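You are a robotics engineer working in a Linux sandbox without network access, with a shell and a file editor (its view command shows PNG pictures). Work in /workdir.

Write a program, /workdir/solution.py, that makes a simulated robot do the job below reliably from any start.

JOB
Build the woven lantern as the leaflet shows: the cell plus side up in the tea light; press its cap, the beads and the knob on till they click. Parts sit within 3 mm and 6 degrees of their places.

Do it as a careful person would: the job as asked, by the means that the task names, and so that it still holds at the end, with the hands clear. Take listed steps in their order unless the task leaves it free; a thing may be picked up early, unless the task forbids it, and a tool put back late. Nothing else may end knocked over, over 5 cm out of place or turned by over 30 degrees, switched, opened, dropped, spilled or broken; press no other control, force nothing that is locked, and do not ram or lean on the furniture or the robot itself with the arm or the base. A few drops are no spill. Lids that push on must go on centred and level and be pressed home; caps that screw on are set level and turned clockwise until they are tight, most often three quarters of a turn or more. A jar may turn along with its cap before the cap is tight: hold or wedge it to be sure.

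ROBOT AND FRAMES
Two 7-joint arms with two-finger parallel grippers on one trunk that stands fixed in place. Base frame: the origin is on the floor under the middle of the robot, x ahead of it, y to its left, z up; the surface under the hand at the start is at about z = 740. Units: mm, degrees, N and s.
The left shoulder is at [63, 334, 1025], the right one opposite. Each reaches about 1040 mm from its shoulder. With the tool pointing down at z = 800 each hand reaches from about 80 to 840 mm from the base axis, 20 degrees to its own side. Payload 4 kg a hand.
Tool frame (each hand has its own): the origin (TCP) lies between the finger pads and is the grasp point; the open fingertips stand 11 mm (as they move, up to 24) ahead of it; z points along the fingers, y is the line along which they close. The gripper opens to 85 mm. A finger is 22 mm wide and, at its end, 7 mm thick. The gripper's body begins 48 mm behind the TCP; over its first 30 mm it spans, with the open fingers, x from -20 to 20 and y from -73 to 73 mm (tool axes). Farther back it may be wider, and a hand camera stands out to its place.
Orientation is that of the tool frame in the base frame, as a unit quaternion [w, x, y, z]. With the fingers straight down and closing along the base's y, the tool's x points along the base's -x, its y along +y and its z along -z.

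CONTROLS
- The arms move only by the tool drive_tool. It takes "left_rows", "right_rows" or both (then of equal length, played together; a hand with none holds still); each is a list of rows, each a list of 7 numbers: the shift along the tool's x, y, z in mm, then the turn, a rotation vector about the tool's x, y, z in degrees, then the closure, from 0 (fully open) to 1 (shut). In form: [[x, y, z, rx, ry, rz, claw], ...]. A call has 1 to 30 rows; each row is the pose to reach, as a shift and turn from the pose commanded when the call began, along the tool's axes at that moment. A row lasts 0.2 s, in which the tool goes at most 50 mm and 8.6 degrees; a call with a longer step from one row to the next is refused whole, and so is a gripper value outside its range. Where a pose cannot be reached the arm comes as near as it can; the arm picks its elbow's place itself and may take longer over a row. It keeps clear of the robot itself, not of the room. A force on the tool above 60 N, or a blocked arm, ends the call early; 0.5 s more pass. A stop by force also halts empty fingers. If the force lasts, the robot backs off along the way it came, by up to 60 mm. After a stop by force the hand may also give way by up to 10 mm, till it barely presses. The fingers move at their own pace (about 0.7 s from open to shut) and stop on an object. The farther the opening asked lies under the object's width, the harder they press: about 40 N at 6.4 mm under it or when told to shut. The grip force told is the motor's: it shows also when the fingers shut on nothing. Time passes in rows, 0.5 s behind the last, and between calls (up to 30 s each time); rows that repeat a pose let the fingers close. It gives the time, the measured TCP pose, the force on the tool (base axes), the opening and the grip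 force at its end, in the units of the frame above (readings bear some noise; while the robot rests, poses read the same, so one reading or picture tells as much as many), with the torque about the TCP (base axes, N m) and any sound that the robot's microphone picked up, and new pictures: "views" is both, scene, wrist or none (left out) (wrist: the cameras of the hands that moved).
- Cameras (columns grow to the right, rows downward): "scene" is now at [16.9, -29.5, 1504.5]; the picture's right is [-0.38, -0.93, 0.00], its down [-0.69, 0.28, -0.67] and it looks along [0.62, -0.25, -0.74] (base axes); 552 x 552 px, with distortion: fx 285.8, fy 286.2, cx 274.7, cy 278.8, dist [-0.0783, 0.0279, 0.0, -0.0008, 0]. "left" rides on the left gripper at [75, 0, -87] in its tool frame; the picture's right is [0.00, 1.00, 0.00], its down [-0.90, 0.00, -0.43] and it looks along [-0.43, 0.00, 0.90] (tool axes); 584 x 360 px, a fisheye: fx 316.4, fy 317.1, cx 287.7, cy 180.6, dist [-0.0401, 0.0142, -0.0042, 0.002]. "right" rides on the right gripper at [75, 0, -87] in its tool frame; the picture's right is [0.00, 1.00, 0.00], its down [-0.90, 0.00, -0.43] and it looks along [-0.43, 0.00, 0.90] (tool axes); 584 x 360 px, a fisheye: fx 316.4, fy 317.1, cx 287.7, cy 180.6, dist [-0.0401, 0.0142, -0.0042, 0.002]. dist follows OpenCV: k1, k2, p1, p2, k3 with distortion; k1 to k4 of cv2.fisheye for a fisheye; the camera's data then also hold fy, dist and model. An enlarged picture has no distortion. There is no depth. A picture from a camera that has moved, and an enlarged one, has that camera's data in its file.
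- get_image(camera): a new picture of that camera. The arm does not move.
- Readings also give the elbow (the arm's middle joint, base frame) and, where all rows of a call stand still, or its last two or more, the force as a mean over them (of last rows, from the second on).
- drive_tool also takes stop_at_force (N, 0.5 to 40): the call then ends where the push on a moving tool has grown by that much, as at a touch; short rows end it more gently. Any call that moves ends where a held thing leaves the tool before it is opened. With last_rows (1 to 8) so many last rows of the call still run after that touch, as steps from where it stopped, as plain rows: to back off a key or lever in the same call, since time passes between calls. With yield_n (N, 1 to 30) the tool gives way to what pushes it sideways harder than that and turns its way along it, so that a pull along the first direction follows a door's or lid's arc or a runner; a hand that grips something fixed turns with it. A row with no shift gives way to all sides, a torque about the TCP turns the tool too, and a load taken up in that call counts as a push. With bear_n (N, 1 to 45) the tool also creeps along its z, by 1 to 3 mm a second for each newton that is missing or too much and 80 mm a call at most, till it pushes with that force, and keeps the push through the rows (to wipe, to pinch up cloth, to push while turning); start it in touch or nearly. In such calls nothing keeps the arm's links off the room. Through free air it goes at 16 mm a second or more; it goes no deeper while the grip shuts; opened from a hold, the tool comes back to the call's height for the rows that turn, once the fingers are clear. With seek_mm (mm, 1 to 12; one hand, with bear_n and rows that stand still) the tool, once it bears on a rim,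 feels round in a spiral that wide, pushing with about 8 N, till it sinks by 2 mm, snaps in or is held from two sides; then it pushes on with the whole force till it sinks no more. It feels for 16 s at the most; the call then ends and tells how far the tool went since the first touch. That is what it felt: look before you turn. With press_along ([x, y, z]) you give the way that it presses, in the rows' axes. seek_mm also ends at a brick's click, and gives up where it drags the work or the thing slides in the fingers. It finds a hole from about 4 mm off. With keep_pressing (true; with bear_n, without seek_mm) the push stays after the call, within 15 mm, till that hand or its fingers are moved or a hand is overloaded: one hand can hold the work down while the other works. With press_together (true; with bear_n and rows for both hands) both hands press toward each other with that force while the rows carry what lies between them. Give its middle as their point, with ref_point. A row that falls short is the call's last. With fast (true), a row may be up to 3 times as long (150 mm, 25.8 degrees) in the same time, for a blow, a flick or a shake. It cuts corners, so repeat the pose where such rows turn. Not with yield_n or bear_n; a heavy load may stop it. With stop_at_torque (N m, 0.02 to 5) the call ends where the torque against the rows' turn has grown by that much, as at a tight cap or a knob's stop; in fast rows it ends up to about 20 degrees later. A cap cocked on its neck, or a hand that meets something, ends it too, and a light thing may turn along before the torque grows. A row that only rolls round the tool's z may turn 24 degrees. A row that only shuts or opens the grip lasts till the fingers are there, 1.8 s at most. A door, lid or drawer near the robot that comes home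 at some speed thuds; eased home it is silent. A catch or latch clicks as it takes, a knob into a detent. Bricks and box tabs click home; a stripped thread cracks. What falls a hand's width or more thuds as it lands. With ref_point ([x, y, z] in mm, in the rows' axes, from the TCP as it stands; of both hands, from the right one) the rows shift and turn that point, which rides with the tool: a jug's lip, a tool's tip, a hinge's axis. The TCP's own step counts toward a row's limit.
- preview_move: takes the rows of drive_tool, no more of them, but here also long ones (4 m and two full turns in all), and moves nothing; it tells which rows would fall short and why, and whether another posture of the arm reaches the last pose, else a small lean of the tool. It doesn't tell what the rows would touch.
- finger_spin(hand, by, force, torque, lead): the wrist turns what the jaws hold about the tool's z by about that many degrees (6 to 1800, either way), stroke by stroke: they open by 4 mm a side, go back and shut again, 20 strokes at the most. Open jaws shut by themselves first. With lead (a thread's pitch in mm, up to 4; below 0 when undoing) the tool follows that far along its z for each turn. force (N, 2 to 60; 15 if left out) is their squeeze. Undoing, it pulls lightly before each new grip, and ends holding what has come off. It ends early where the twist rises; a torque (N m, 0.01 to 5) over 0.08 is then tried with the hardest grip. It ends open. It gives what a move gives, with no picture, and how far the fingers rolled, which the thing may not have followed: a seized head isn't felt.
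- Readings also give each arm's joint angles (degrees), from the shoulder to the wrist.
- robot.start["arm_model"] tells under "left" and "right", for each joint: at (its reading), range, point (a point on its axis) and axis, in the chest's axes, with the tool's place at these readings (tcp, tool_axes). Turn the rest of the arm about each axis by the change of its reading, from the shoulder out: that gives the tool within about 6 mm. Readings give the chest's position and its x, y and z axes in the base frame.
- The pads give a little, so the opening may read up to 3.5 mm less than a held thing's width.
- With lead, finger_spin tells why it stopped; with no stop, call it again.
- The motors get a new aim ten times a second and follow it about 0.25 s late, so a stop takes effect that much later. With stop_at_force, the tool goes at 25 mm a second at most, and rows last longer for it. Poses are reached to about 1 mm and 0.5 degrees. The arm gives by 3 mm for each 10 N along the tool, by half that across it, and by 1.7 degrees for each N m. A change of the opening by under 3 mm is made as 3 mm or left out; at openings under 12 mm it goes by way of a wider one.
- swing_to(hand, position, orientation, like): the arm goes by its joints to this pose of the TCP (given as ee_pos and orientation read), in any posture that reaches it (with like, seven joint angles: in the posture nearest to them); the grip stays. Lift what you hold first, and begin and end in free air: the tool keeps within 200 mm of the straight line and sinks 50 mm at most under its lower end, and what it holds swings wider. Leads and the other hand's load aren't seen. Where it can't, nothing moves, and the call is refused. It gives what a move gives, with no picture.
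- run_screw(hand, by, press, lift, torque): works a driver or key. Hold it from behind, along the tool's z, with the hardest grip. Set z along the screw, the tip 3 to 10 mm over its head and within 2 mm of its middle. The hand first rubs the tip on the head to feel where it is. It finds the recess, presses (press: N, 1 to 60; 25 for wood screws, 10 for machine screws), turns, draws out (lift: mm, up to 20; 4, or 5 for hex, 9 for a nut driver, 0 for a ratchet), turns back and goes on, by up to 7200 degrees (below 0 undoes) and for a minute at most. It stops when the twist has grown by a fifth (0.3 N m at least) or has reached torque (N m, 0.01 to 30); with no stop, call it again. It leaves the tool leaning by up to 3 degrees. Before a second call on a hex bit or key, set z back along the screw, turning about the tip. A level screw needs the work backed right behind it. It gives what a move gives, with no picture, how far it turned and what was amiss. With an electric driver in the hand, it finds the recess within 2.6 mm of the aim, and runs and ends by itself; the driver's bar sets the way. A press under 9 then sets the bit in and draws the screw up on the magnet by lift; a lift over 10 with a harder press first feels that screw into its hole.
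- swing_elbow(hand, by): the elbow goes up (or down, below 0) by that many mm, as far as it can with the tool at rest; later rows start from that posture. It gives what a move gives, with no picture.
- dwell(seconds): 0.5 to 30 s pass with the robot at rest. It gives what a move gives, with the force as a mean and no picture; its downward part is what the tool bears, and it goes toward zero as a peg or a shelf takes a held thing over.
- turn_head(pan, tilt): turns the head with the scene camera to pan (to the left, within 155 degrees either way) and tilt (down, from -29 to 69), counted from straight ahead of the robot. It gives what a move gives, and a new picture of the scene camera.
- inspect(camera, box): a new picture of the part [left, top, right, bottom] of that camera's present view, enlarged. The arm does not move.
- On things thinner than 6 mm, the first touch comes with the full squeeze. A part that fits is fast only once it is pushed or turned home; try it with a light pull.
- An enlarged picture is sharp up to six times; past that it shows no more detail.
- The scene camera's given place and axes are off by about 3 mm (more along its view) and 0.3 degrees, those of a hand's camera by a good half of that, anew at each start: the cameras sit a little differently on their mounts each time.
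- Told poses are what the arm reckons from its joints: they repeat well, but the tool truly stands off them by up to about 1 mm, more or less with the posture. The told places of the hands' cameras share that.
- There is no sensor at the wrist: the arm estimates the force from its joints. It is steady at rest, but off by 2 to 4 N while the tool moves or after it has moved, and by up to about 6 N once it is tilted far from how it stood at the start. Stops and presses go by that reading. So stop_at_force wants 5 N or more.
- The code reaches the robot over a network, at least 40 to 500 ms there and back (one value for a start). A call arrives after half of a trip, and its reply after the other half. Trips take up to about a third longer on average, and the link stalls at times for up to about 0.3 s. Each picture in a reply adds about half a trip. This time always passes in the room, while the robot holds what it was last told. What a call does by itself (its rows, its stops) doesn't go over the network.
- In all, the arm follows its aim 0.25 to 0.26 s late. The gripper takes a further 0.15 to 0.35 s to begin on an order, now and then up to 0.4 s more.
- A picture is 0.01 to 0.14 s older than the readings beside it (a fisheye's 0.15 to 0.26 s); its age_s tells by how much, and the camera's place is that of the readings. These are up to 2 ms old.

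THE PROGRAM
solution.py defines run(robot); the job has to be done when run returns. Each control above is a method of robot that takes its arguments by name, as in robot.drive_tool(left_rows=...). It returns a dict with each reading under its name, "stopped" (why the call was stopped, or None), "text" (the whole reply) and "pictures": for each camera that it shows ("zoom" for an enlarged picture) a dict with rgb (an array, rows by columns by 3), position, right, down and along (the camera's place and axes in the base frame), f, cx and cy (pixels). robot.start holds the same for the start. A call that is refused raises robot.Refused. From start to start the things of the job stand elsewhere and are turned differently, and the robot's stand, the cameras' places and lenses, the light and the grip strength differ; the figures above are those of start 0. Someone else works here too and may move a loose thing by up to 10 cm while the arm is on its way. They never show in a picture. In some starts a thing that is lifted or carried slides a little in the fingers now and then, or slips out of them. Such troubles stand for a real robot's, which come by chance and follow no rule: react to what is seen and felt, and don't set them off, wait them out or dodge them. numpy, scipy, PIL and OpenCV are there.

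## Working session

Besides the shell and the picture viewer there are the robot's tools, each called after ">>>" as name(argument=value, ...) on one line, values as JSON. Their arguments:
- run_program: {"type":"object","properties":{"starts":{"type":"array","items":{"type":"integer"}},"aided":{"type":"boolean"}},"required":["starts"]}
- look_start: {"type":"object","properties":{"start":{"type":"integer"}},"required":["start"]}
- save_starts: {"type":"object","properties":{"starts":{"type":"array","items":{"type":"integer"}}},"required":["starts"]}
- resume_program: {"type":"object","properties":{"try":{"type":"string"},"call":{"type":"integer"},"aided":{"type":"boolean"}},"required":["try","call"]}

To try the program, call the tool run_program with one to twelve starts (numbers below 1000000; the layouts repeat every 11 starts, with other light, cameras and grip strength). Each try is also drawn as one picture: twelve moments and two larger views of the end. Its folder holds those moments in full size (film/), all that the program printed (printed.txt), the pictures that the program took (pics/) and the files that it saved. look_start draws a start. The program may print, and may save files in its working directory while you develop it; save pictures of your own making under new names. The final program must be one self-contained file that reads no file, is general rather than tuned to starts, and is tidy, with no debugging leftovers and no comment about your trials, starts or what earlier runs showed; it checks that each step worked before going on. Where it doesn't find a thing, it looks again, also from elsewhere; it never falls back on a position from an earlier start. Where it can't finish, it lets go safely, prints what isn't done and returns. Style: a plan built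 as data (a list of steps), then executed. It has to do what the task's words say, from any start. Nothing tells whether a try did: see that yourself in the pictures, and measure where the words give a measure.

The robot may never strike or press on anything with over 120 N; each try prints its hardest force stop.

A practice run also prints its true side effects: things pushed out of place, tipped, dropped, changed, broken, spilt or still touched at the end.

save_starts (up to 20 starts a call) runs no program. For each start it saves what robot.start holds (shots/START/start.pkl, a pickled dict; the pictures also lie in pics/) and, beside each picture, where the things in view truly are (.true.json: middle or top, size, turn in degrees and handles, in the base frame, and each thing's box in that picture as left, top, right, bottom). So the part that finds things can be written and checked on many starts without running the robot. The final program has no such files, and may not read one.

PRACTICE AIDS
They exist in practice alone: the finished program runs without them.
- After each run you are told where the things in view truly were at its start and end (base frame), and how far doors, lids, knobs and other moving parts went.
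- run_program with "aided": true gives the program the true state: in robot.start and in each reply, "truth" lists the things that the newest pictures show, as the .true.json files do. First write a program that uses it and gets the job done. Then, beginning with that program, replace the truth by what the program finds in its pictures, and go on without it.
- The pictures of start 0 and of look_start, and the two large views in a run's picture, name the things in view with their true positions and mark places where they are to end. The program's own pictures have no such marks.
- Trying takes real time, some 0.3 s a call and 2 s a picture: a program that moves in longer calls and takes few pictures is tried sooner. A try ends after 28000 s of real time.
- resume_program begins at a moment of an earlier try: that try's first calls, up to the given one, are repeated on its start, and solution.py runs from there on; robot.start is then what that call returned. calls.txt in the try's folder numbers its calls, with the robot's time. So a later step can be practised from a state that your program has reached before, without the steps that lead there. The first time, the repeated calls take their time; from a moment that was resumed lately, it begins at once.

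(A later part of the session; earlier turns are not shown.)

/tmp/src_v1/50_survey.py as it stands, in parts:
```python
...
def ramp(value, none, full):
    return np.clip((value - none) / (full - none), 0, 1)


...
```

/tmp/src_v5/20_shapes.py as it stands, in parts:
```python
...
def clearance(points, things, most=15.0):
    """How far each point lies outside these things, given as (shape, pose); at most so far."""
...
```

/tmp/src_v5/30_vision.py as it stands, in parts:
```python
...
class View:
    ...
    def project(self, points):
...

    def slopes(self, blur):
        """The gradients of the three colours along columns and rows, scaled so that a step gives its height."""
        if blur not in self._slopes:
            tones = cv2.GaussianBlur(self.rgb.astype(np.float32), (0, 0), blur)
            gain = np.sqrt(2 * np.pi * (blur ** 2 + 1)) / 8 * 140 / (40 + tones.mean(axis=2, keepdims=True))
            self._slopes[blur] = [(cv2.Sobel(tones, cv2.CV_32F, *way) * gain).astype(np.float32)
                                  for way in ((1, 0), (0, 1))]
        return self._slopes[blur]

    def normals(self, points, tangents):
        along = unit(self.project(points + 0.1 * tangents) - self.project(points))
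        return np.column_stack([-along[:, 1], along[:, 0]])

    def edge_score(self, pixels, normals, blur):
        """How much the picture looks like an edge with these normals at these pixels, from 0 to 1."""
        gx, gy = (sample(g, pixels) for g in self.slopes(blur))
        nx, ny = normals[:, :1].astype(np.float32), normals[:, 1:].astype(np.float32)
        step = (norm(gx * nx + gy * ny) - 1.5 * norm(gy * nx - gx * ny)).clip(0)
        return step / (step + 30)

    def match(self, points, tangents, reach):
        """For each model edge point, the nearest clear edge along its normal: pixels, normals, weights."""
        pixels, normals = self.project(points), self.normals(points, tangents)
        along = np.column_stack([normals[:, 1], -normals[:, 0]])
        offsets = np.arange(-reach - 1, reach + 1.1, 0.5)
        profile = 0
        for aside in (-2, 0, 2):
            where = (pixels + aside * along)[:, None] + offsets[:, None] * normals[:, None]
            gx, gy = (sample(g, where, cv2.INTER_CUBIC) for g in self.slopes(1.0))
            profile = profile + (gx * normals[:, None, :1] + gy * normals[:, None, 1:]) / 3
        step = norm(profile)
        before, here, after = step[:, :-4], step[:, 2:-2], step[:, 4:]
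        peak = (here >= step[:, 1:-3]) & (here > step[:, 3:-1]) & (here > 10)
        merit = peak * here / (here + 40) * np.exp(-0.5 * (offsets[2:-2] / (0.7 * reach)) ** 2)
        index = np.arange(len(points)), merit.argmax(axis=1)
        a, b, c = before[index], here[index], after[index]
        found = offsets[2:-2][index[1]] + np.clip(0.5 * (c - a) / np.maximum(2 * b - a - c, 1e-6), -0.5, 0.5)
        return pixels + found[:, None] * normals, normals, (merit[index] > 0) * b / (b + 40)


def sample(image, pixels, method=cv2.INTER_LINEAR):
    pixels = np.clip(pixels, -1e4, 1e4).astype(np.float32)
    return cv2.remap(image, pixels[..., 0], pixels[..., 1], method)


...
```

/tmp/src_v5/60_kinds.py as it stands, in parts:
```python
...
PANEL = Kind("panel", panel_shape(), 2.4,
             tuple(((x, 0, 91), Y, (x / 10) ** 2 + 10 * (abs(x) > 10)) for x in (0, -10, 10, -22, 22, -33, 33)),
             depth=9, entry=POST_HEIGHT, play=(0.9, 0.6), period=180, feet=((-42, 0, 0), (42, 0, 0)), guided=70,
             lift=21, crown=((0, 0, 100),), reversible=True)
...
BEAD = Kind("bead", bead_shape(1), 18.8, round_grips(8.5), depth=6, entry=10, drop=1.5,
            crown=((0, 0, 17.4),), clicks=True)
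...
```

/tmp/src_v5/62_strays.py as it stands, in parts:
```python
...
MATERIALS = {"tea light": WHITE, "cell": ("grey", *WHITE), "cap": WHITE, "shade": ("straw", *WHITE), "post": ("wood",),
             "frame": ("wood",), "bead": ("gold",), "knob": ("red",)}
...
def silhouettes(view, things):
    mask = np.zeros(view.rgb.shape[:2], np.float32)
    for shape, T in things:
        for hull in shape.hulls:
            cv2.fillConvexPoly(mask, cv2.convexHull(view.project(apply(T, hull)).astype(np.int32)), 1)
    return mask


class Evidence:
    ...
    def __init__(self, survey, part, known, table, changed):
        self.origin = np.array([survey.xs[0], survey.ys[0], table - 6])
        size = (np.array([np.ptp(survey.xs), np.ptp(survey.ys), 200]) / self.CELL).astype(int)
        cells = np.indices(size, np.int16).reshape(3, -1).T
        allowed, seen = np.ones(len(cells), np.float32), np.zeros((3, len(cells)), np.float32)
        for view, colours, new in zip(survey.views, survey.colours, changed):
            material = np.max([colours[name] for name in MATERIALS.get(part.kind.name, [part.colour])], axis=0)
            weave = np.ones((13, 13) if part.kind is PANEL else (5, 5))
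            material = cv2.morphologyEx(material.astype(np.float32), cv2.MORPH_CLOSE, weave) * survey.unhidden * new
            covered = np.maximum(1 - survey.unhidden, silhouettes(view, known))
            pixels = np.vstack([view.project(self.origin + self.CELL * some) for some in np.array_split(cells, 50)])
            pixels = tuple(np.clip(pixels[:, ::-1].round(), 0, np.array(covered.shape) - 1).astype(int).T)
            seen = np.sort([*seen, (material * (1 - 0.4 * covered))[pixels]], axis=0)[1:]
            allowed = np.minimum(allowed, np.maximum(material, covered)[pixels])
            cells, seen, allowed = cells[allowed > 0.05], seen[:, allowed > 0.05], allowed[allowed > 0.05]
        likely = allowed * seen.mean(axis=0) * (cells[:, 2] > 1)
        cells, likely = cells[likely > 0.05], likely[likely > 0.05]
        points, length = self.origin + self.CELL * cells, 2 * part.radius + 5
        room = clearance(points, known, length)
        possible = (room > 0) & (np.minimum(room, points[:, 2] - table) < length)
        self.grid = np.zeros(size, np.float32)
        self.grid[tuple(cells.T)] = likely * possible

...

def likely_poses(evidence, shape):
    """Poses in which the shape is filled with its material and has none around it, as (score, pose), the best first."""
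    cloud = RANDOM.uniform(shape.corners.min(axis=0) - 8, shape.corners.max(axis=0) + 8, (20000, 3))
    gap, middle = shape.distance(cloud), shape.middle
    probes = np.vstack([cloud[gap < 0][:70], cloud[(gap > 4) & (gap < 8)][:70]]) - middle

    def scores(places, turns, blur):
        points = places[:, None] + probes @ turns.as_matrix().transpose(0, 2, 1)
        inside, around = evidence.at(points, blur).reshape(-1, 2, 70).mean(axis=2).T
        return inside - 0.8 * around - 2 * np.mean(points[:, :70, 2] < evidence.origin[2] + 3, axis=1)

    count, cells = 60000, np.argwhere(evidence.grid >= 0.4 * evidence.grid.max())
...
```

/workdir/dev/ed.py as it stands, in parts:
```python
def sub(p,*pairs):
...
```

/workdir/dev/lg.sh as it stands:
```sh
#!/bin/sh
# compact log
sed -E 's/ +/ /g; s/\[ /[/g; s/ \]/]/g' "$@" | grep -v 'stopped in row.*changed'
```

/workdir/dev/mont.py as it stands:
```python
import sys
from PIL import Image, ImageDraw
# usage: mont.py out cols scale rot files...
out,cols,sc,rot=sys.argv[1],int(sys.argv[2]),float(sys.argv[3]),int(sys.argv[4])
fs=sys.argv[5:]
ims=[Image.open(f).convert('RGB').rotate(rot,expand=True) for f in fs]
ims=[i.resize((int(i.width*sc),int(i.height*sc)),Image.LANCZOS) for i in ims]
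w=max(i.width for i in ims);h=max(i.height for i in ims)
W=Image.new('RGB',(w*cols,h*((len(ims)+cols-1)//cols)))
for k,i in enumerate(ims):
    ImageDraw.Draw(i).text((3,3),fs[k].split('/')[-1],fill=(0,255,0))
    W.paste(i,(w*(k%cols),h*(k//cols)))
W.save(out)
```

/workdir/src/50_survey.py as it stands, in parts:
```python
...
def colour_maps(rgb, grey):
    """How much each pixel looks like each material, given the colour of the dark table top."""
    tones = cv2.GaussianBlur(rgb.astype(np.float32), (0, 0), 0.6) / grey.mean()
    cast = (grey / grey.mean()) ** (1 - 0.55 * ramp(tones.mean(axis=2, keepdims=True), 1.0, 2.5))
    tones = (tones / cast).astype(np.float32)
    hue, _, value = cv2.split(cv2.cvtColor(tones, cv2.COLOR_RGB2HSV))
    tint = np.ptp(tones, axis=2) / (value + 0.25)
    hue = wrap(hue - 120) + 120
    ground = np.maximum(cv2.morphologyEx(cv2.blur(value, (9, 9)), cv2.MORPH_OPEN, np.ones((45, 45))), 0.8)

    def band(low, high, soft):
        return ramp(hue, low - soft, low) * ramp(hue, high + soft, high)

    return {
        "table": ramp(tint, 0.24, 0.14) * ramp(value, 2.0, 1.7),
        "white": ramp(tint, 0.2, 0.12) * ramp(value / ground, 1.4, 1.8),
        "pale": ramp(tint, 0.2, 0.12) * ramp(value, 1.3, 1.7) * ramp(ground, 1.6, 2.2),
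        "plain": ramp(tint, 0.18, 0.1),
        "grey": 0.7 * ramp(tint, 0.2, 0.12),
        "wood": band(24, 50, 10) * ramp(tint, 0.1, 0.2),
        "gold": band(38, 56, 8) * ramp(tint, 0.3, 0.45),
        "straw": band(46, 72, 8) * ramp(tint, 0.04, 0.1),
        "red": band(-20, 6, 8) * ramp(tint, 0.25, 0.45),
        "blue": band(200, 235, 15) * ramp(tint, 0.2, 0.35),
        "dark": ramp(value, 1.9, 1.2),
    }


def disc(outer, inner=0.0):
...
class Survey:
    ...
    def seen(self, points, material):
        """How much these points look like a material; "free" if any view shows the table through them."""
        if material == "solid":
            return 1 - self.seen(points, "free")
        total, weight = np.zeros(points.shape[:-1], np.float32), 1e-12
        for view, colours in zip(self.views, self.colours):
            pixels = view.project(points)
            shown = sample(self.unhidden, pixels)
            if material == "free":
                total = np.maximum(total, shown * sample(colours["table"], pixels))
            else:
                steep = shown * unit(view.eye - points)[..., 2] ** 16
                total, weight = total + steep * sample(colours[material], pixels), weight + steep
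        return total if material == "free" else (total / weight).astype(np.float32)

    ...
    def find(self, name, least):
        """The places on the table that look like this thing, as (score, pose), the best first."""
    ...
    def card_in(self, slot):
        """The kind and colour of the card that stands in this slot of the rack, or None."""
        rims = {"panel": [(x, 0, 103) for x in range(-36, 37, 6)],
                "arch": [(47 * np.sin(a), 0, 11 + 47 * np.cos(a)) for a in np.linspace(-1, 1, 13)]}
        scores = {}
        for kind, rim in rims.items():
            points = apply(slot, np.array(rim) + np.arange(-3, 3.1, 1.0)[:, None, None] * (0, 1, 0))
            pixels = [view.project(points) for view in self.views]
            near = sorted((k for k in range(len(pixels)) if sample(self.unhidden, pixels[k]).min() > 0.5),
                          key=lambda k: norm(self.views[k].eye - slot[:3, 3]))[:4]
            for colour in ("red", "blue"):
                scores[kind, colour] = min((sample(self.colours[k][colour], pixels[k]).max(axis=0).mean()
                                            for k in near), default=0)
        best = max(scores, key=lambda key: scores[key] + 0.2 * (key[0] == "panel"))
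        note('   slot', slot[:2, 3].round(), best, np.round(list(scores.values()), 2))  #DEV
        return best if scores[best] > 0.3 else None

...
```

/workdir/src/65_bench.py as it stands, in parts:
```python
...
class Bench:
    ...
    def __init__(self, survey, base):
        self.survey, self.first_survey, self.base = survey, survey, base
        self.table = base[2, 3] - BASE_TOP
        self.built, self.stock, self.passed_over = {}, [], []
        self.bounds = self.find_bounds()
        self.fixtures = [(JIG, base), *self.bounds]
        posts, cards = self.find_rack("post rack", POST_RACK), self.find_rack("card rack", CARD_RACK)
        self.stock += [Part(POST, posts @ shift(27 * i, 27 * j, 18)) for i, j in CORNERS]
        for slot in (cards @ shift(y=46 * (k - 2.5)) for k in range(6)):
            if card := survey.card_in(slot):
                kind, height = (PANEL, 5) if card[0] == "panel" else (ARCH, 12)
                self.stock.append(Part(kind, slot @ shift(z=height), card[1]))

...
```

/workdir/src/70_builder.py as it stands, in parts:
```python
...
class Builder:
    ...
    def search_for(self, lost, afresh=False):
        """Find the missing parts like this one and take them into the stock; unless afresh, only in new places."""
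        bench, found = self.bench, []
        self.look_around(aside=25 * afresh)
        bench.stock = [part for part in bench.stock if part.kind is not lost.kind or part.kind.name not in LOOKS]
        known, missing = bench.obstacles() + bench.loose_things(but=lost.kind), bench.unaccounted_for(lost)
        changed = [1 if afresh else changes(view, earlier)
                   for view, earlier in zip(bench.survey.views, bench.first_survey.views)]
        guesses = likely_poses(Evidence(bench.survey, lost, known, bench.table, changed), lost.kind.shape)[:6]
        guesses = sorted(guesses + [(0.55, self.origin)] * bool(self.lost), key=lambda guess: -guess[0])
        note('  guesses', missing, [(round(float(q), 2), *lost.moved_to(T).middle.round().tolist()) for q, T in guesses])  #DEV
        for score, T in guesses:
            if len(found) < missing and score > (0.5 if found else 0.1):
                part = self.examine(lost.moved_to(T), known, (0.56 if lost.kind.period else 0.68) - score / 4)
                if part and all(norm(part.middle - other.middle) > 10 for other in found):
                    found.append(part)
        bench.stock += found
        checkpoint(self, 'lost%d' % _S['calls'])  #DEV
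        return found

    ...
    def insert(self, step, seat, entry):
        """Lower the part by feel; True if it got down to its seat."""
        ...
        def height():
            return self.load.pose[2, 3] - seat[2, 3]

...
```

>>> run_program(starts=[26,27,28,29,30,31,32,33,34,35,36])

```text
start 26: the simulator could not run this start; take another

start 27: the simulator could not run this start; take another

start 28: the simulator could not run this start; take another

start 29: the program ran to its end; ended at 1070 s after 572 calls; force stops 0; side effects: none; picture: runs/033_start29/film.png
truly, at the start (base frame, mm): tea light body middle [455.0, -594.0, 747.0], turned -113.0 degrees; coin cell middle [520.0, -227.0, 756.0], turned -90.0 degrees; paper shade middle [752.0, -268.0, 775.0], turned 74.0 degrees; grooved post middle [718.0, -141.0, 812.0], turned -90.0 degrees; grooved post middle [772.0, -141.0, 812.0], turned -90.0 degrees; grooved post middle [718.0, -195.0, 812.0], turned -90.0 degrees; grooved post middle [772.0, -195.0, 812.0], turned -90.0 degrees; red woven panel middle [616.0, -627.0, 795.0], turned -90.0 degrees; blue woven panel middle [662.0, -628.0, 795.0], turned -90.0 degrees; red woven panel middle [754.0, -627.0, 795.0], turned -90.0 degrees; blue woven panel middle [708.0, -627.0, 795.0], turned -90.0 degrees; top frame middle [761.0, -438.0, 744.0], turned -3.0 degrees; red card arch middle [525.0, -627.0, 774.0], turned -90.0 degrees; blue card arch middle [571.0, -627.0, 778.0], turned -90.0 degrees; flame cap middle [429.0, -255.0, 755.0], turned -45.0 degrees; gold bead middle [656.0, -259.0, 749.0], turned 3.0 degrees
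truly, at the end (base frame, mm): tea light body middle [626.0, -417.0, 773.0], turned -114.0 degrees; coin cell middle [626.0, -417.0, 778.0], turned -93.0 degrees; paper shade middle [626.0, -417.0, 801.0], turned -1.0 degrees; grooved post middle [580.0, -463.0, 820.0], turned -90.0 degrees; grooved post middle [580.0, -371.0, 820.0], turned 180.0 degrees; grooved post middle [672.0, -463.0, 820.0], turned -90.0 degrees; grooved post middle [672.0, -371.0, 820.0], turned -90.0 degrees; red woven panel middle [671.0, -418.0, 816.0], turned -90.0 degrees; blue woven panel middle [626.0, -463.0, 816.0], turned 0.0 degrees; red woven panel middle [580.0, -417.0, 816.0], turned -91.0 degrees; blue woven panel middle [626.0, -371.0, 816.0], turned 0.0 degrees; top frame middle [626.0, -416.0, 872.0], turned 0.0 degrees; red card arch middle [626.0, -416.0, 898.0], turned -1.0 degrees; blue card arch middle [626.0, -416.0, 903.0], turned -90.0 degrees; flame cap middle [626.0, -417.0, 790.0], turned -45.0 degrees; gold bead middle [580.0, -463.0, 885.0], turned 48.0 degrees
knob: the fingers have missed the knob
The lantern is built.

start 30: the program ran to its end; ended at 1158 s after 647 calls; force stops 0; side effects: none; picture: runs/033_start30/film.png
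truly, at the start (base frame, mm): tea light body middle [722.0, -306.0, 747.0], turned -11.0 degrees; coin cell middle [520.0, -277.0, 756.0], turned -90.0 degrees; paper shade middle [604.0, -234.0, 775.0], turned -80.0 degrees; grooved post middle [718.0, -190.0, 812.0], turned -90.0 degrees; grooved post middle [772.0, -190.0, 812.0], turned -90.0 degrees; grooved post middle [718.0, -244.0, 812.0], turned -90.0 degrees; grooved post middle [772.0, -244.0, 812.0], turned -90.0 degrees; red woven panel middle [617.0, -677.0, 795.0], turned -90.0 degrees; blue woven panel middle [663.0, -677.0, 795.0], turned -90.0 degrees; red woven panel middle [755.0, -677.0, 795.0], turned -90.0 degrees; blue woven panel middle [709.0, -677.0, 795.0], turned -90.0 degrees; top frame middle [777.0, -449.0, 744.0], turned -92.0 degrees; red card arch middle [525.0, -677.0, 774.0], turned -90.0 degrees; blue card arch middle [571.0, -677.0, 778.0], turned -90.0 degrees; flame cap middle [513.0, -361.0, 755.0], turned -149.0 degrees; gold bead middle [408.0, -323.0, 749.0], turned -42.0 degrees
truly, at the end (base frame, mm): tea light body middle [626.0, -468.0, 773.0], turned 78.0 degrees; coin cell middle [626.0, -468.0, 778.0], turned -75.0 degrees; paper shade middle [626.0, -468.0, 801.0], turned -19.0 degrees; grooved post middle [580.0, -514.0, 820.0], turned -90.0 degrees; grooved post middle [580.0, -422.0, 820.0], turned -90.0 degrees; grooved post middle [672.0, -514.0, 820.0], turned -90.0 degrees; grooved post middle [672.0, -422.0, 820.0], turned -90.0 degrees; red woven panel middle [672.0, -468.0, 816.0], turned -90.0 degrees; blue woven panel middle [626.0, -514.0, 816.0], turned 0.0 degrees; red woven panel middle [580.0, -469.0, 816.0], turned -90.0 degrees;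 blue woven panel middle [626.0, -422.0, 816.0], turned 0.0 degrees; top frame middle [626.0, -468.0, 872.0], turned -90.0 degrees; red card arch middle [626.0, -468.0, 898.0], turned 0.0 degrees; blue card arch middle [626.0, -468.0, 903.0], turned 91.0 degrees; flame cap middle [626.0, -468.0, 790.0], turned -148.0 degrees; gold bead middle [672.0, -422.0, 885.0], turned -42.0 degrees
red arch: the arch doesn't go into its seat
The lantern is built.

start 31: the program ran to its end; ended at 1310 s after 676 calls; force stops 0; side effects: none; picture: runs/033_start31/film.png
truly, at the start (base frame, mm): tea light body middle [445.0, -526.0, 747.0], turned 82.0 degrees; coin cell middle [520.0, -227.0, 756.0], turned -90.0 degrees; paper shade middle [765.0, -319.0, 775.0], turned 152.0 degrees; grooved post middle [718.0, -141.0, 812.0], turned -90.0 degrees; grooved post middle [772.0, -141.0, 812.0], turned -90.0 degrees; grooved post middle [718.0, -195.0, 812.0], turned -90.0 degrees; grooved post middle [772.0, -195.0, 812.0], turned -90.0 degrees; red woven panel middle [616.0, -627.0, 795.0], turned -90.0 degrees; blue woven panel middle [662.0, -628.0, 795.0], turned -90.0 degrees; red woven panel middle [754.0, -627.0, 795.0], turned -90.0 degrees; blue woven panel middle [708.0, -627.0, 795.0], turned -90.0 degrees; top frame middle [759.0, -455.0, 744.0], turned -169.0 degrees; red card arch middle [525.0, -627.0, 774.0], turned -90.0 degrees; blue card arch middle [571.0, -627.0, 778.0], turned -90.0 degrees; flame cap middle [546.0, -173.0, 755.0], turned 160.0 degrees; gold bead middle [511.0, -452.0, 749.0], turned 72.0 degrees
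truly, at the end (base frame, mm): tea light body middle [625.0, -418.0, 773.0], turned 81.0 degrees; coin cell middle [625.0, -417.0, 778.0], turned -90.0 degrees; paper shade middle [626.0, -418.0, 801.0], turned 122.0 degrees; grooved post middle [580.0, -371.0, 820.0], turned 90.0 degrees; grooved post middle [672.0, -372.0, 820.0], turned -90.0 degrees; grooved post middle [671.0, -464.0, 820.0], turned -90.0 degrees; grooved post middle [579.0, -464.0, 820.0], turned -90.0 degrees; red woven panel middle [672.0, -418.0, 816.0], turned -90.0 degrees; blue woven panel middle [626.0, -464.0, 816.0], turned 0.0 degrees; red woven panel middle [580.0, -418.0, 816.0], turned -90.0 degrees; blue woven panel middle [626.0, -371.0, 816.0], turned 0.0 degrees; top frame middle [626.0, -418.0, 872.0], turned 180.0 degrees; red card arch middle [626.0, -418.0, 898.0], turned 0.0 degrees; blue card arch middle [626.0, -417.0, 903.0], turned -90.0 degrees; flame cap middle [625.0, -418.0, 790.0], turned 144.0 degrees; gold bead middle [672.0, -372.0, 885.0], turned -158.0 degrees
near right post: the post has slipped out of the fingers
The lantern is built.

start 32: the program ran to its end; ended at 1098 s after 509 calls; force stops 0; side effects: none; picture: runs/033_start32/film.png
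truly, at the start (base frame, mm): tea light body middle [401.0, -251.0, 747.0], turned 68.0 degrees; coin cell middle [520.0, -227.0, 756.0], turned -90.0 degrees; paper shade middle [765.0, -317.0, 775.0], turned 21.0 degrees; grooved post middle [718.0, -141.0, 812.0], turned -90.0 degrees; grooved post middle [772.0, -141.0, 812.0], turned -90.0 degrees; grooved post middle [718.0, -195.0, 812.0], turned -90.0 degrees; grooved post middle [772.0, -195.0, 812.0], turned -90.0 degrees; red woven panel middle [616.0, -627.0, 795.0], turned -90.0 degrees; blue woven panel middle [662.0, -628.0, 795.0], turned -90.0 degrees; red woven panel middle [754.0, -627.0, 795.0], turned -90.0 degrees; blue woven panel middle [708.0, -627.0, 795.0], turned -90.0 degrees; top frame middle [768.0, -448.0, 744.0], turned -91.0 degrees; red card arch middle [525.0, -627.0, 774.0], turned -90.0 degrees; blue card arch middle [571.0, -627.0, 778.0], turned -90.0 degrees; flame cap middle [514.0, -283.0, 755.0], turned -108.0 degrees; gold bead middle [593.0, -219.0, 749.0], turned 159.0 degrees
truly, at the end (base frame, mm): tea light body middle [626.0, -417.0, 773.0], turned 70.0 degrees; coin cell middle [626.0, -417.0, 778.0], turned -30.0 degrees; paper shade middle [625.0, -417.0, 801.0], turned 66.0 degrees; grooved post middle [580.0, -463.0, 820.0], turned -90.0 degrees; grooved post middle [580.0, -371.0, 820.0], turned 180.0 degrees; grooved post middle [672.0, -463.0, 820.0], turned -90.0 degrees; grooved post middle [672.0, -371.0, 820.0], turned -90.0 degrees; red woven panel middle [672.0, -417.0, 816.0], turned -90.0 degrees; blue woven panel middle [626.0, -463.0, 816.0], turned 0.0 degrees; red woven panel middle [580.0, -417.0, 816.0], turned -90.0 degrees; blue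 woven panel middle [626.0, -371.0, 816.0], turned 0.0 degrees; top frame middle [626.0, -417.0, 872.0], turned -90.0 degrees; red card arch middle [626.0, -417.0, 898.0], turned 0.0 degrees; blue card arch middle [626.0, -417.0, 903.0], turned -90.0 degrees; flame cap middle [626.0, -417.0, 790.0], turned -138.0 degrees; gold bead middle [580.0, -463.0, 885.0], turned 159.0 degrees
The lantern is built.

start 33: the program ran to its end; ended at 1166 s after 521 calls; force stops 0; side effects: none; picture: runs/033_start33/film.png
truly, at the start (base frame, mm): tea light body middle [575.0, -280.0, 747.0], turned -9.0 degrees; coin cell middle [520.0, -227.0, 756.0], turned -90.0 degrees; paper shade middle [625.0, -165.0, 775.0], turned -63.0 degrees; grooved post middle [718.0, -141.0, 812.0], turned -90.0 degrees; grooved post middle [772.0, -141.0, 812.0], turned -90.0 degrees; grooved post middle [718.0, -195.0, 812.0], turned -90.0 degrees; grooved post middle [772.0, -195.0, 812.0], turned -90.0 degrees; red woven panel middle [616.0, -627.0, 795.0], turned -90.0 degrees; blue woven panel middle [662.0, -628.0, 795.0], turned -90.0 degrees; red woven panel middle [754.0, -627.0, 795.0], turned -90.0 degrees; blue woven panel middle [708.0, -627.0, 795.0], turned -90.0 degrees; top frame middle [764.0, -377.0, 744.0], turned 2.0 degrees; red card arch middle [525.0, -627.0, 774.0], turned -90.0 degrees; blue card arch middle [571.0, -627.0, 778.0], turned -90.0 degrees; flame cap middle [669.0, -259.0, 755.0], turned -49.0 degrees; gold bead middle [463.0, -469.0, 749.0], turned -97.0 degrees
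truly, at the end (base frame, mm): tea light body middle [626.0, -417.0, 773.0], turned -12.0 degrees; coin cell middle [627.0, -416.0, 778.0], turned -90.0 degrees; paper shade middle [626.0, -417.0, 801.0], turned -63.0 degrees; grooved post middle [580.0, -463.0, 820.0], turned -90.0 degrees; grooved post middle [580.0, -371.0, 820.0], turned 180.0 degrees; grooved post middle [672.0, -463.0, 820.0], turned 0.0 degrees; grooved post middle [672.0, -371.0, 820.0], turned -90.0 degrees; red woven panel middle [672.0, -417.0, 816.0], turned -90.0 degrees; blue woven panel middle [626.0, -463.0, 816.0], turned 0.0 degrees; red woven panel middle [579.0, -417.0, 816.0], turned -90.0 degrees; blue woven panel middle [626.0, -371.0, 816.0], turned 0.0 degrees; top frame middle [626.0, -417.0, 872.0], turned 0.0 degrees; red card arch middle [626.0, -417.0, 898.0], turned 0.0 degrees; blue card arch middle [626.0, -417.0, 903.0], turned -90.0 degrees; flame cap middle [626.0, -417.0, 790.0], turned 26.0 degrees; gold bead middle [672.0, -371.0, 885.0], turned -68.0 degrees
The lantern is built.

start 34: the simulator could not run this start; take another

start 35: the program ran to its end; ended at 1068 s after 554 calls; force stops 0; side effects: none; picture: runs/033_start35/film.png
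truly, at the start (base frame, mm): tea light body middle [484.0, -157.0, 747.0], turned 40.0 degrees; coin cell middle [520.0, -227.0, 756.0], turned -90.0 degrees; paper shade middle [426.0, -375.0, 775.0], turned 24.0 degrees; grooved post middle [718.0, -141.0, 812.0], turned -90.0 degrees; grooved post middle [772.0, -141.0, 812.0], turned -90.0 degrees; grooved post middle [718.0, -195.0, 812.0], turned -90.0 degrees; grooved post middle [772.0, -195.0, 812.0], turned -90.0 degrees; red woven panel middle [616.0, -627.0, 795.0], turned -90.0 degrees; blue woven panel middle [662.0, -628.0, 795.0], turned -90.0 degrees; red woven panel middle [754.0, -627.0, 795.0], turned -90.0 degrees; blue woven panel middle [708.0, -627.0, 795.0], turned -90.0 degrees; top frame middle [777.0, -398.0, 744.0], turned -87.0 degrees; red card arch middle [525.0, -627.0, 774.0], turned -90.0 degrees; blue card arch middle [571.0, -627.0, 778.0], turned -90.0 degrees; flame cap middle [642.0, -211.0, 755.0], turned 73.0 degrees; gold bead middle [466.0, -277.0, 749.0], turned -25.0 degrees
truly, at the end (base frame, mm): tea light body middle [626.0, -418.0, 773.0], turned 44.0 degrees; coin cell middle [627.0, -418.0, 778.0], turned -89.0 degrees; paper shade middle [626.0, -418.0, 801.0], turned 25.0 degrees; grooved post middle [579.0, -463.0, 820.0], turned -90.0 degrees; grooved post middle [580.0, -371.0, 820.0], turned 180.0 degrees; grooved post middle [671.0, -464.0, 820.0], turned -90.0 degrees; grooved post middle [672.0, -372.0, 820.0], turned -90.0 degrees; red woven panel middle [671.0, -417.0, 816.0], turned -90.0 degrees; blue woven panel middle [626.0, -464.0, 816.0], turned 0.0 degrees; red woven panel middle [580.0, -417.0, 816.0], turned -90.0 degrees; blue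 woven panel middle [626.0, -372.0, 816.0], turned 0.0 degrees; top frame middle [626.0, -417.0, 872.0], turned -90.0 degrees; red card arch middle [626.0, -417.0, 898.0], turned 0.0 degrees; blue card arch middle [626.0, -417.0, 903.0], turned -90.0 degrees; flame cap middle [626.0, -418.0, 790.0], turned 103.0 degrees; gold bead middle [579.0, -463.0, 885.0], turned -23.0 degrees
The lantern is built.

start 36: the program ran to its end; ended at 966 s after 527 calls; force stops 0; side effects: none; picture: runs/033_start36/film.png
truly, at the start (base frame, mm): tea light body middle [572.0, -309.0, 747.0], turned -95.0 degrees; coin cell middle [520.0, -227.0, 756.0], turned -90.0 degrees; paper shade middle [640.0, -211.0, 775.0], turned -71.0 degrees; grooved post middle [718.0, -140.0, 812.0], turned -90.0 degrees; grooved post middle [772.0, -140.0, 812.0], turned -90.0 degrees; grooved post middle [718.0, -194.0, 812.0], turned -90.0 degrees; grooved post middle [772.0, -194.0, 812.0], turned -90.0 degrees; red woven panel middle [617.0, -627.0, 795.0], turned -90.0 degrees; blue woven panel middle [663.0, -627.0, 795.0], turned -90.0 degrees; red woven panel middle [755.0, -627.0, 795.0], turned -90.0 degrees; blue woven panel middle [709.0, -627.0, 795.0], turned -90.0 degrees; top frame middle [755.0, -481.0, 744.0], turned 161.0 degrees; red card arch middle [525.0, -627.0, 774.0], turned -90.0 degrees; blue card arch middle [571.0, -627.0, 778.0], turned -90.0 degrees; flame cap middle [489.0, -165.0, 755.0], turned 83.0 degrees; gold bead middle [493.0, -373.0, 749.0], turned -122.0 degrees
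truly, at the end (base frame, mm): tea light body middle [626.0, -417.0, 773.0], turned -45.0 degrees; coin cell middle [627.0, -418.0, 778.0], turned -88.0 degrees; paper shade middle [626.0, -417.0, 801.0], turned -71.0 degrees; grooved post middle [580.0, -463.0, 820.0], turned -90.0 degrees; grooved post middle [580.0, -371.0, 820.0], turned 179.0 degrees; grooved post middle [672.0, -464.0, 820.0], turned -90.0 degrees; grooved post middle [672.0, -371.0, 820.0], turned -90.0 degrees; red woven panel middle [672.0, -418.0, 816.0], turned -91.0 degrees; blue woven panel middle [626.0, -464.0, 816.0], turned 0.0 degrees; red woven panel middle [580.0, -417.0, 816.0], turned 90.0 degrees; blue woven panel middle [627.0, -372.0, 816.0], turned 0.0 degrees; top frame middle [626.0, -417.0, 872.0], turned 180.0 degrees; red card arch middle [626.0, -417.0, 898.0], turned 0.0 degrees; blue card arch middle [626.0, -417.0, 903.0], turned 90.0 degrees; flame cap middle [626.0, -417.0, 790.0], turned 82.0 degrees; gold bead middle [580.0, -463.0, 885.0], turned -156.0 degrees
The lantern is built.
```

```bash
cd /workdir; ls -d runs/033*; for s in 26 27 28 34; do ls runs/033_start$s 2>/dev/null | wc -l; tail -2 runs/033_start$s/log.txt 2>/dev/null; done; df -h /workdir | tail -1; du -sh runs; for s in 29 30 31 32 33 35 36; do dev/lg.sh runs/033_start$s/log.txt | grep " final " | awk '{printf "%s ", $NF} END{print ""}'; dev/lg.sh runs/033_start$s/log.txt | grep -c "snap"; done; dev/lg.sh runs/033_start30/log.txt | grep " final "; python3 dev/mont.py /tmp/m.png 2 0.55 0 runs/033_start{29,30,31,32,33,35,36}/*_final.jpg
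```

```text
runs/033_start26
runs/033_start27
runs/033_start28
runs/033_start29
runs/033_start30
runs/033_start31
runs/033_start32
runs/033_start33
runs/033_start34
runs/033_start35
runs/033_start36
7
  38   69    slot [ 527. -629.] ('arch', 'red') [0.   0.   0.82 0.  ]
  38   69 STEP tea light
5
  39   73   calib view [ 626.23 -417.84  764.97   -0.04   -0.06   -0.07] 0.99
  39   73   calibrated [-0.2   0.11 -0.74 -0.1   0.08 -0.05 -0.77 -1.06  0.03 -0.  ]
5
  37   60   calib view [ 625.57 -417.55  767.11   -0.09   -0.01    0.15] 1.0
  37   60   calibrated [ 0.78  0.98  1.24  0.08 -0.2   0.01 -1.29 -0.24 -0.    0.11]
5
  37   61   calib view [ 627.71 -468.58  769.75    0.01   -0.05    0.17] 0.99
  37   61   calibrated [-0.57  0.86  3.63 -0.12 -0.11  0.02 -2.18 -0.23  0.03  0.1 ]
/dev/vda        252G  8.8G   73G  11% /
7.3G	runs
0.81 0.88 0.85 0.88 0.77 0.81 0.9 0.73 
6
0.83 0.91 0.85 0.89 0.79 0.86 0.96 0.75 
6
0.88 0.94 0.86 0.81 0.86 0.89 0.94 0.75 
6
0.76 0.9 0.89 0.88 0.82 0.85 0.93 0.69 
6
0.9 0.89 0.91 0.9 0.85 0.9 0.95 0.77 
6
0.87 0.91 0.92 0.83 0.85 0.89 0.95 0.73 
6
0.79 0.88 0.9 0.87 0.79 0.86 0.96 0.76 
6
 644 1148 final frame [0.06 0.05 -0.08 0.08 0.01 0.12] 0.83
 644 1148 final bead on the far right post [-0.12 -0.61 0.32 0. 0. -0.] 0.91
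 644 1148 final bead on the near right post [-0.51 -0.29 -0.06 0. 0. -0.] 0.85
 644 1148 final bead on the far left post [0.59 -0.61 -0.04 0. 0. -0.] 0.89
 644 1148 final bead on the near left post [0.28 -0.03 0.34 0. 0. -0.] 0.79
 644 1148 final red arch [0.48 -0.21 0.07 0.15 0. -0.02] 0.86
 644 1148 final blue arch [0.16 -0.18 -0.06 0.21 -0. 0.01] 0.96
 644 1148 final knob [0.26 -0.28 0.14 0. 0. 0.] 0.75
```

View /tmp/m.png

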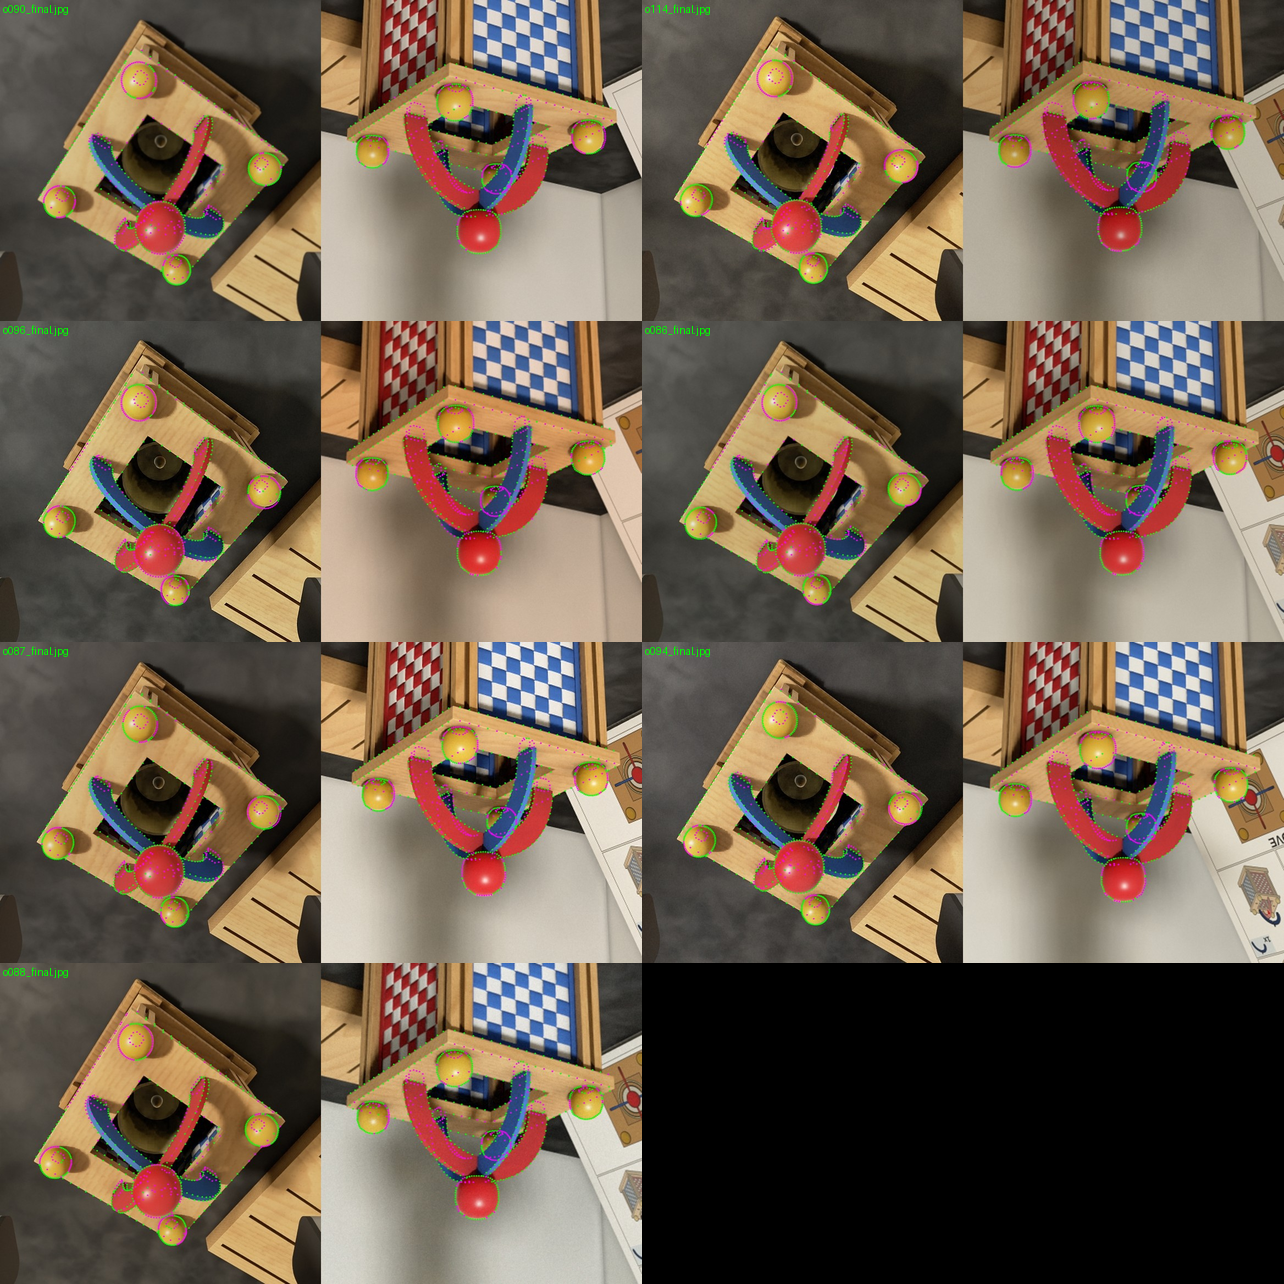

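```bash
cd /workdir; grep -n "def shows" src/50_survey.py; cat > /tmp/e1.py <<'EOF'
import sys; sys.path.insert(0,'dev')
from ed import sub
sub('src/30_vision.py',
('    def slopes(self, blur):','    def normals('),
'''    def slopes(self, pixels, blur, method=cv2.INTER_LINEAR):
        """The gradients of the three colours along columns and rows, scaled so that a step gives its height."""
        if blur not in self._slopes:
            tones = cv2.GaussianBlur(self.rgb.astype(np.float32), (0, 0), blur)
            gain = np.sqrt(2 * np.pi * (blur ** 2 + 1)) / 8 * 140 / (40 + tones.mean(axis=2, keepdims=True))
            self._slopes[blur] = [np.rint(16 * gain * cv2.Sobel(tones, cv2.CV_32F, *way)).astype(np.int16)
                                  for way in ((1, 0), (0, 1))]
        return [sample(slope, pixels, method) / 16 for slope in self._slopes[blur]]

''',
'gx, gy = (sample(g, pixels) for g in self.slopes(blur))','gx, gy = self.slopes(pixels, blur)',
'gx, gy = (sample(g, where, cv2.INTER_CUBIC) for g in self.slopes(1.0))','gx, gy = self.slopes(where, 1.0, cv2.INTER_CUBIC)',
'    return cv2.remap(image, pixels[..., 0], pixels[..., 1], method)\n','    return cv2.remap(image, pixels[..., 0], pixels[..., 1], method).astype(np.float32, copy=False)\n')
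sub('src/50_survey.py',
'"""How much each pixel looks like each material, given the colour of the dark table top."""','"""How much each pixel looks like each material, from 0 to 255, given the colour of the dark table top."""',
'    return {\n        "table"','    shares = {\n        "table"',
'''        "dark": ramp(value, 1.9, 1.2),
    }
''','''        "dark": ramp(value, 1.9, 1.2),
    }
    return {material: np.rint(255 * share).astype(np.uint8) for material, share in shares.items()}
''',
'return total if material == "free" else (total / weight).astype(np.float32)','return (total if material == "free" else total / weight).astype(np.float32) / 255',
'pixels[k]).max(axis=0).mean()\n','pixels[k]).max(axis=0).mean() / 255\n')
sub('src/62_strays.py',
('        cells = np.indices(size, np.int16)','def likely_poses'),
'''        self.masks = []
        for view, colours, new in zip(survey.views, survey.colours, changed):
            material = np.max([colours[name] for name in MATERIALS.get(part.kind.name, [part.colour])], axis=0)
            weave = np.ones((13, 13) if part.kind is PANEL else (5, 5))
            material = cv2.morphologyEx(material, cv2.MORPH_CLOSE, weave) * survey.unhidden * new / 255
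            self.masks.append((view, material, np.maximum(1 - survey.unhidden, silhouettes(view, known))))
        self.grid, length = np.zeros(size, np.float32), 2 * part.radius + 5
        for level in range(2, size[2]):
            cells, likely = self.allowed(np.indices((*size[:2], 1)).reshape(3, -1).T + (0, 0, level))
            points = self.origin + self.CELL * cells
            room = clearance(points, known, length)
            self.grid[tuple(cells.T)] = likely * (room > 0) * (np.minimum(room, points[:, 2] - table) < length)

    def allowed(self, cells):
        """Those cells that no picture rules out, and how clearly the best three pictures show the material there."""
        least, seen = np.ones(len(cells)), np.zeros((3, len(cells)))
        for view, material, covered in self.masks:
            pixels = view.project(self.origin + self.CELL * cells)[:, ::-1].round()
            pixels = tuple(np.clip(pixels, 0, np.array(covered.shape) - 1).astype(int).T)
            seen = np.sort([*seen, material[pixels] * (1 - 0.4 * covered[pixels])], axis=0)[1:]
            least = np.minimum(least, np.maximum(material[pixels], covered[pixels]))
            cells, seen, least = cells[least > 0.05], seen[:, least > 0.05], least[least > 0.05]
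        likely = least * seen.mean(axis=0)
        return cells[likely > 0.05], likely[likely > 0.05]

    def at(self, places, turns, probes, blur):
        """The evidence at these probe points, for each of many poses."""
        grid, found = gaussian_filter(self.grid, blur), []
        for some in np.array_split(np.arange(len(places)), 30):
            points = (places[some] - self.origin)[:, None] + probes @ turns[some].as_matrix().transpose(0, 2, 1)
            found.append(map_coordinates(grid, np.moveaxis(points, -1, 0) / self.CELL, order=1))
        return np.vstack(found)


''',
'''        points = places[:, None] + probes @ turns.as_matrix().transpose(0, 2, 1)
        inside, around = evidence.at(points, blur).reshape(-1, 2, 70).mean(axis=2).T
        return inside - 0.8 * around - 2 * np.mean(points[:, :70, 2] < evidence.origin[2] + 3, axis=1)
''','''        inside, around = evidence.at(places, turns, probes, blur).reshape(-1, 2, 70).mean(axis=2).T
        sunk = turns.as_matrix()[:, 2] @ probes[:70].T < evidence.origin[2] + 3 - places[:, 2:]
        return inside - 0.8 * around - 2 * sunk.mean(axis=1)
''')
sub('src/65_bench.py','self.survey, self.first_survey, self.base = survey, survey, base','self.survey, self.first_views, self.base = survey, survey.views, base')
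sub('src/70_builder.py','bench.first_survey.views','bench.first_views')
EOF
python3 /tmp/e1.py; cat >> /tmp/t.py <<'EOF'
print([(round(float(q),2),T[:3,3].round()) for q,T in likely_poses(e,BEAD.shape)[:6]], [(round(q,2),T[:2,3]) for q,T in s.find('bead',.68)], [(p.kind.name,p.colour) for p in B.stock])
EOF
time python3 /tmp/t.py | grep -v slot;  dev/lg.sh runs/033_start30/log.txt | sed -n '/STEP red arch/,/STEP knob/p' | grep -E "down|held|seated|TROUBLE|hold" | cut -c1-110 | head -50; dev/lg.sh runs/033_start29/log.txt | sed -n '/STEP knob/,$p' | head -12 | cut -c1-160
```

```text
libs 90 90
import 98 98
restore 180 175
survey 200 195
base 217 202
bench 226 204
clutter 243 224
evidence 254 254
poses 347 257
[(0.93, array([ 412., -165.,  749.])), (0.82, array([ 657., -261.,  754.])), (0.81, array([ 482., -313.,  743.])), (0.77, array([ 648., -174.,  746.])), (0.29, array([ 698., -157.,  877.])), (0.27, array([ 876., -437.,  821.]))] [(0.96, array([ 648.4, -181.3])), (0.95, array([ 658.4, -257.3])), (0.94, array([ 476.4, -317.3])), (0.94, array([ 420.4, -165.3]))] [('post', ''), ('post', ''), ('post', ''), ('post', ''), ('panel', 'red'), ('panel', 'blue'), ('panel', 'blue'), ('panel', 'red'), ('arch', 'blue'), ('arch', 'red')]
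 451 835 hold [526.7 -679.2 751.65 0. 0. 90.] yaw 90 tilt 0 roll 0 cost 1.5 w 3 [0. 0. 44.]
 465 860 held change [0.21 0.52 -0.28 0.11 -0.28 -0.23] 0.85 w 2.7
 468 867 down [-0.52 0.22 7.27 0.16 -0.2 0.05] [-0.2 0.7 1.5]
 471 868 held change [-0.27 0.17 0.58 0.01 -0.28 -0.04] 0.9 w 2.7
 474 875 down [-0.24 0.16 6.69 -0.08 0.21 0.] [-0.9 1.1 0.9]
 477 877 held change [0.47 -0.1 0.62 -0.04 -0.41 -0.07] 0.91 w 2.7
 484 890 down [-0.5 0.45 6.08 0.07 -0.09 0.25] [-0.1 0.6 1.4]
 487 892 held change [-0.61 0.19 -0.53 -0. -0.08 0.05] 0.89 w 2.7
 493 904 down [-1.57 -0.27 5.59 0.19 0.63 0.23] [-0.1 1.5 0.1]
 496 906 held change [0.31 -0.21 0.09 0.04 0.16 -0.11] 0.9 w 2.7
 503 919 down [1.38 0.17 6.71 0.15 -0.23 -0.17] [-0.6 1.1 0.9]
 506 921 held change [-0.32 -0.02 -0.27 -0.03 -0.07 0.06] 0.91 w 2.7
 513 934 down [-2.04 -0.05 6.97 -0.04 0.16 0.17] [-0.7 0.2 1.]
 516 936 held change [0.19 0.21 0.13 0.02 -0.36 -0.02] 0.87 w 2.7
 521 946 down [-0.17 0.85 6.94 -0.07 -0.2 0.09] [-0.3 1.1 0.2]
 524 948 held change [0.19 0.02 -0.36 -0.06 0.14 0.02] 0.9 w 2.7
 531 961 down [-0.09 -0.44 7.2 0.1 0.06 -0.29] [-0.8 0.7 0.1]
 534 963 held change [0.09 -0.16 0.18 0.1 -0.44 -0.1] 0.91 w 2.7
 537 970 down [0.94 0.5 7.02 0.01 0.08 0.02] [-0.6 0.9 0.1]
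 540 971 held change [0.04 0.26 -0.59 -0.2 -0.12 0.11] 0.89 w 2.7
 546 983 down [-1.24 -0.54 7.21 0.21 0.07 -0.27] [-1. -0.3 0.6]
 549 985 held change [0.11 0. 0.57 0.08 -0.58 -0.1] 0.89 w 2.7
 552 992 down [-1.46 0.22 6.55 0.03 0.41 -0.07] [0.1 -0.5 1.1]
 555 993 held change [-0.17 0.1 -0.43 -0.13 -0.04 0.06] 0.9 w 2.7
 562 1007 down [0.28 -0.37 7.38 0.04 0.25 0.14] [0.2 1.7 0.7]
 563 1008 TROUBLE the arch doesn't go into its seat
 567 1012 held change [0.71 -0.13 0.33 -0.12 -0.17 -0.04] 0.91 w 2.7
 574 1026 down [-0.28 0.79 0.07 0.16 -0.15 -0.01] [-1.7 0.9 5.8]
 579 1032 seated [-0.02 -0.4 0.18 0.24 -0. 0.01] 0.9
 579 1032 hold [572.7 -679.2 751.65 0. 0. 90.] yaw 90 tilt 0 roll 0 cost 9.2 w 3 [-19. 0. 41.]
 593 1061 held change [-0.7 0.76 0.24 -0.33 0.11 0.12] 0.72 w 2.7
 602 1079 down [0.39 -0.12 5.74 0.24 -0.45 0.31] [0.3 1.2 0.]
 605 1081 held change [-1.5 0.01 0.37 0.27 -0.65 -0.26] 0.88 w 2.7
 609 1090 down [0.13 0.45 0.01 0.14 0.19 -0.13] [-0.5 0.6 5.9]
 614 1095 seated [0.45 -0.01 0.02 0.35 -0. -0.11] 0.93
 499 912 STEP knob
 499 912 hold [418.4 -465.3 739.66 0. 0. 0.] yaw 180 tilt 0 roll 0 cost 0.2 w 25 [0. 0. 13.]
 502 920 look [418.29 -465.82 739.61 0. 0. 0.] 1.0
 505 926 gripped 0.0 26.9 [-0.9 0.4 2.7] [-0.09 -0.12 -0.2]
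 507 930 TROUBLE the fingers have missed the knob
 528 961 guesses 1 [(0.94, 390.0, -557.0, 749.0), (0.55, 418.0, -466.0, 750.0), (0.26, 588.0, -414.0, 892.0), (0.25, 662.0, -408.0, 902.0), (0.25, 647.0, -415.0
 530 975 > right hand out of reach, approached as far as the arm can: row 1
 530 975 elbow [-34. 13.1 -5.6 108.7 1.3 58.3 132.8]
 537 989 > right hand out of reach, approached as far as the arm can: row 1
 537 989 elbow [-19.3 21.6 31. 99.1 -12.5 62.6 -50.5]
 539 990 examined [388.8 -557.1 749.4] lean 1 q 0.87
 539 990 credible 180 180 15.0 -0.6 True
real	0m19.728s
user	0m22.760s
sys	0m0.846s
```

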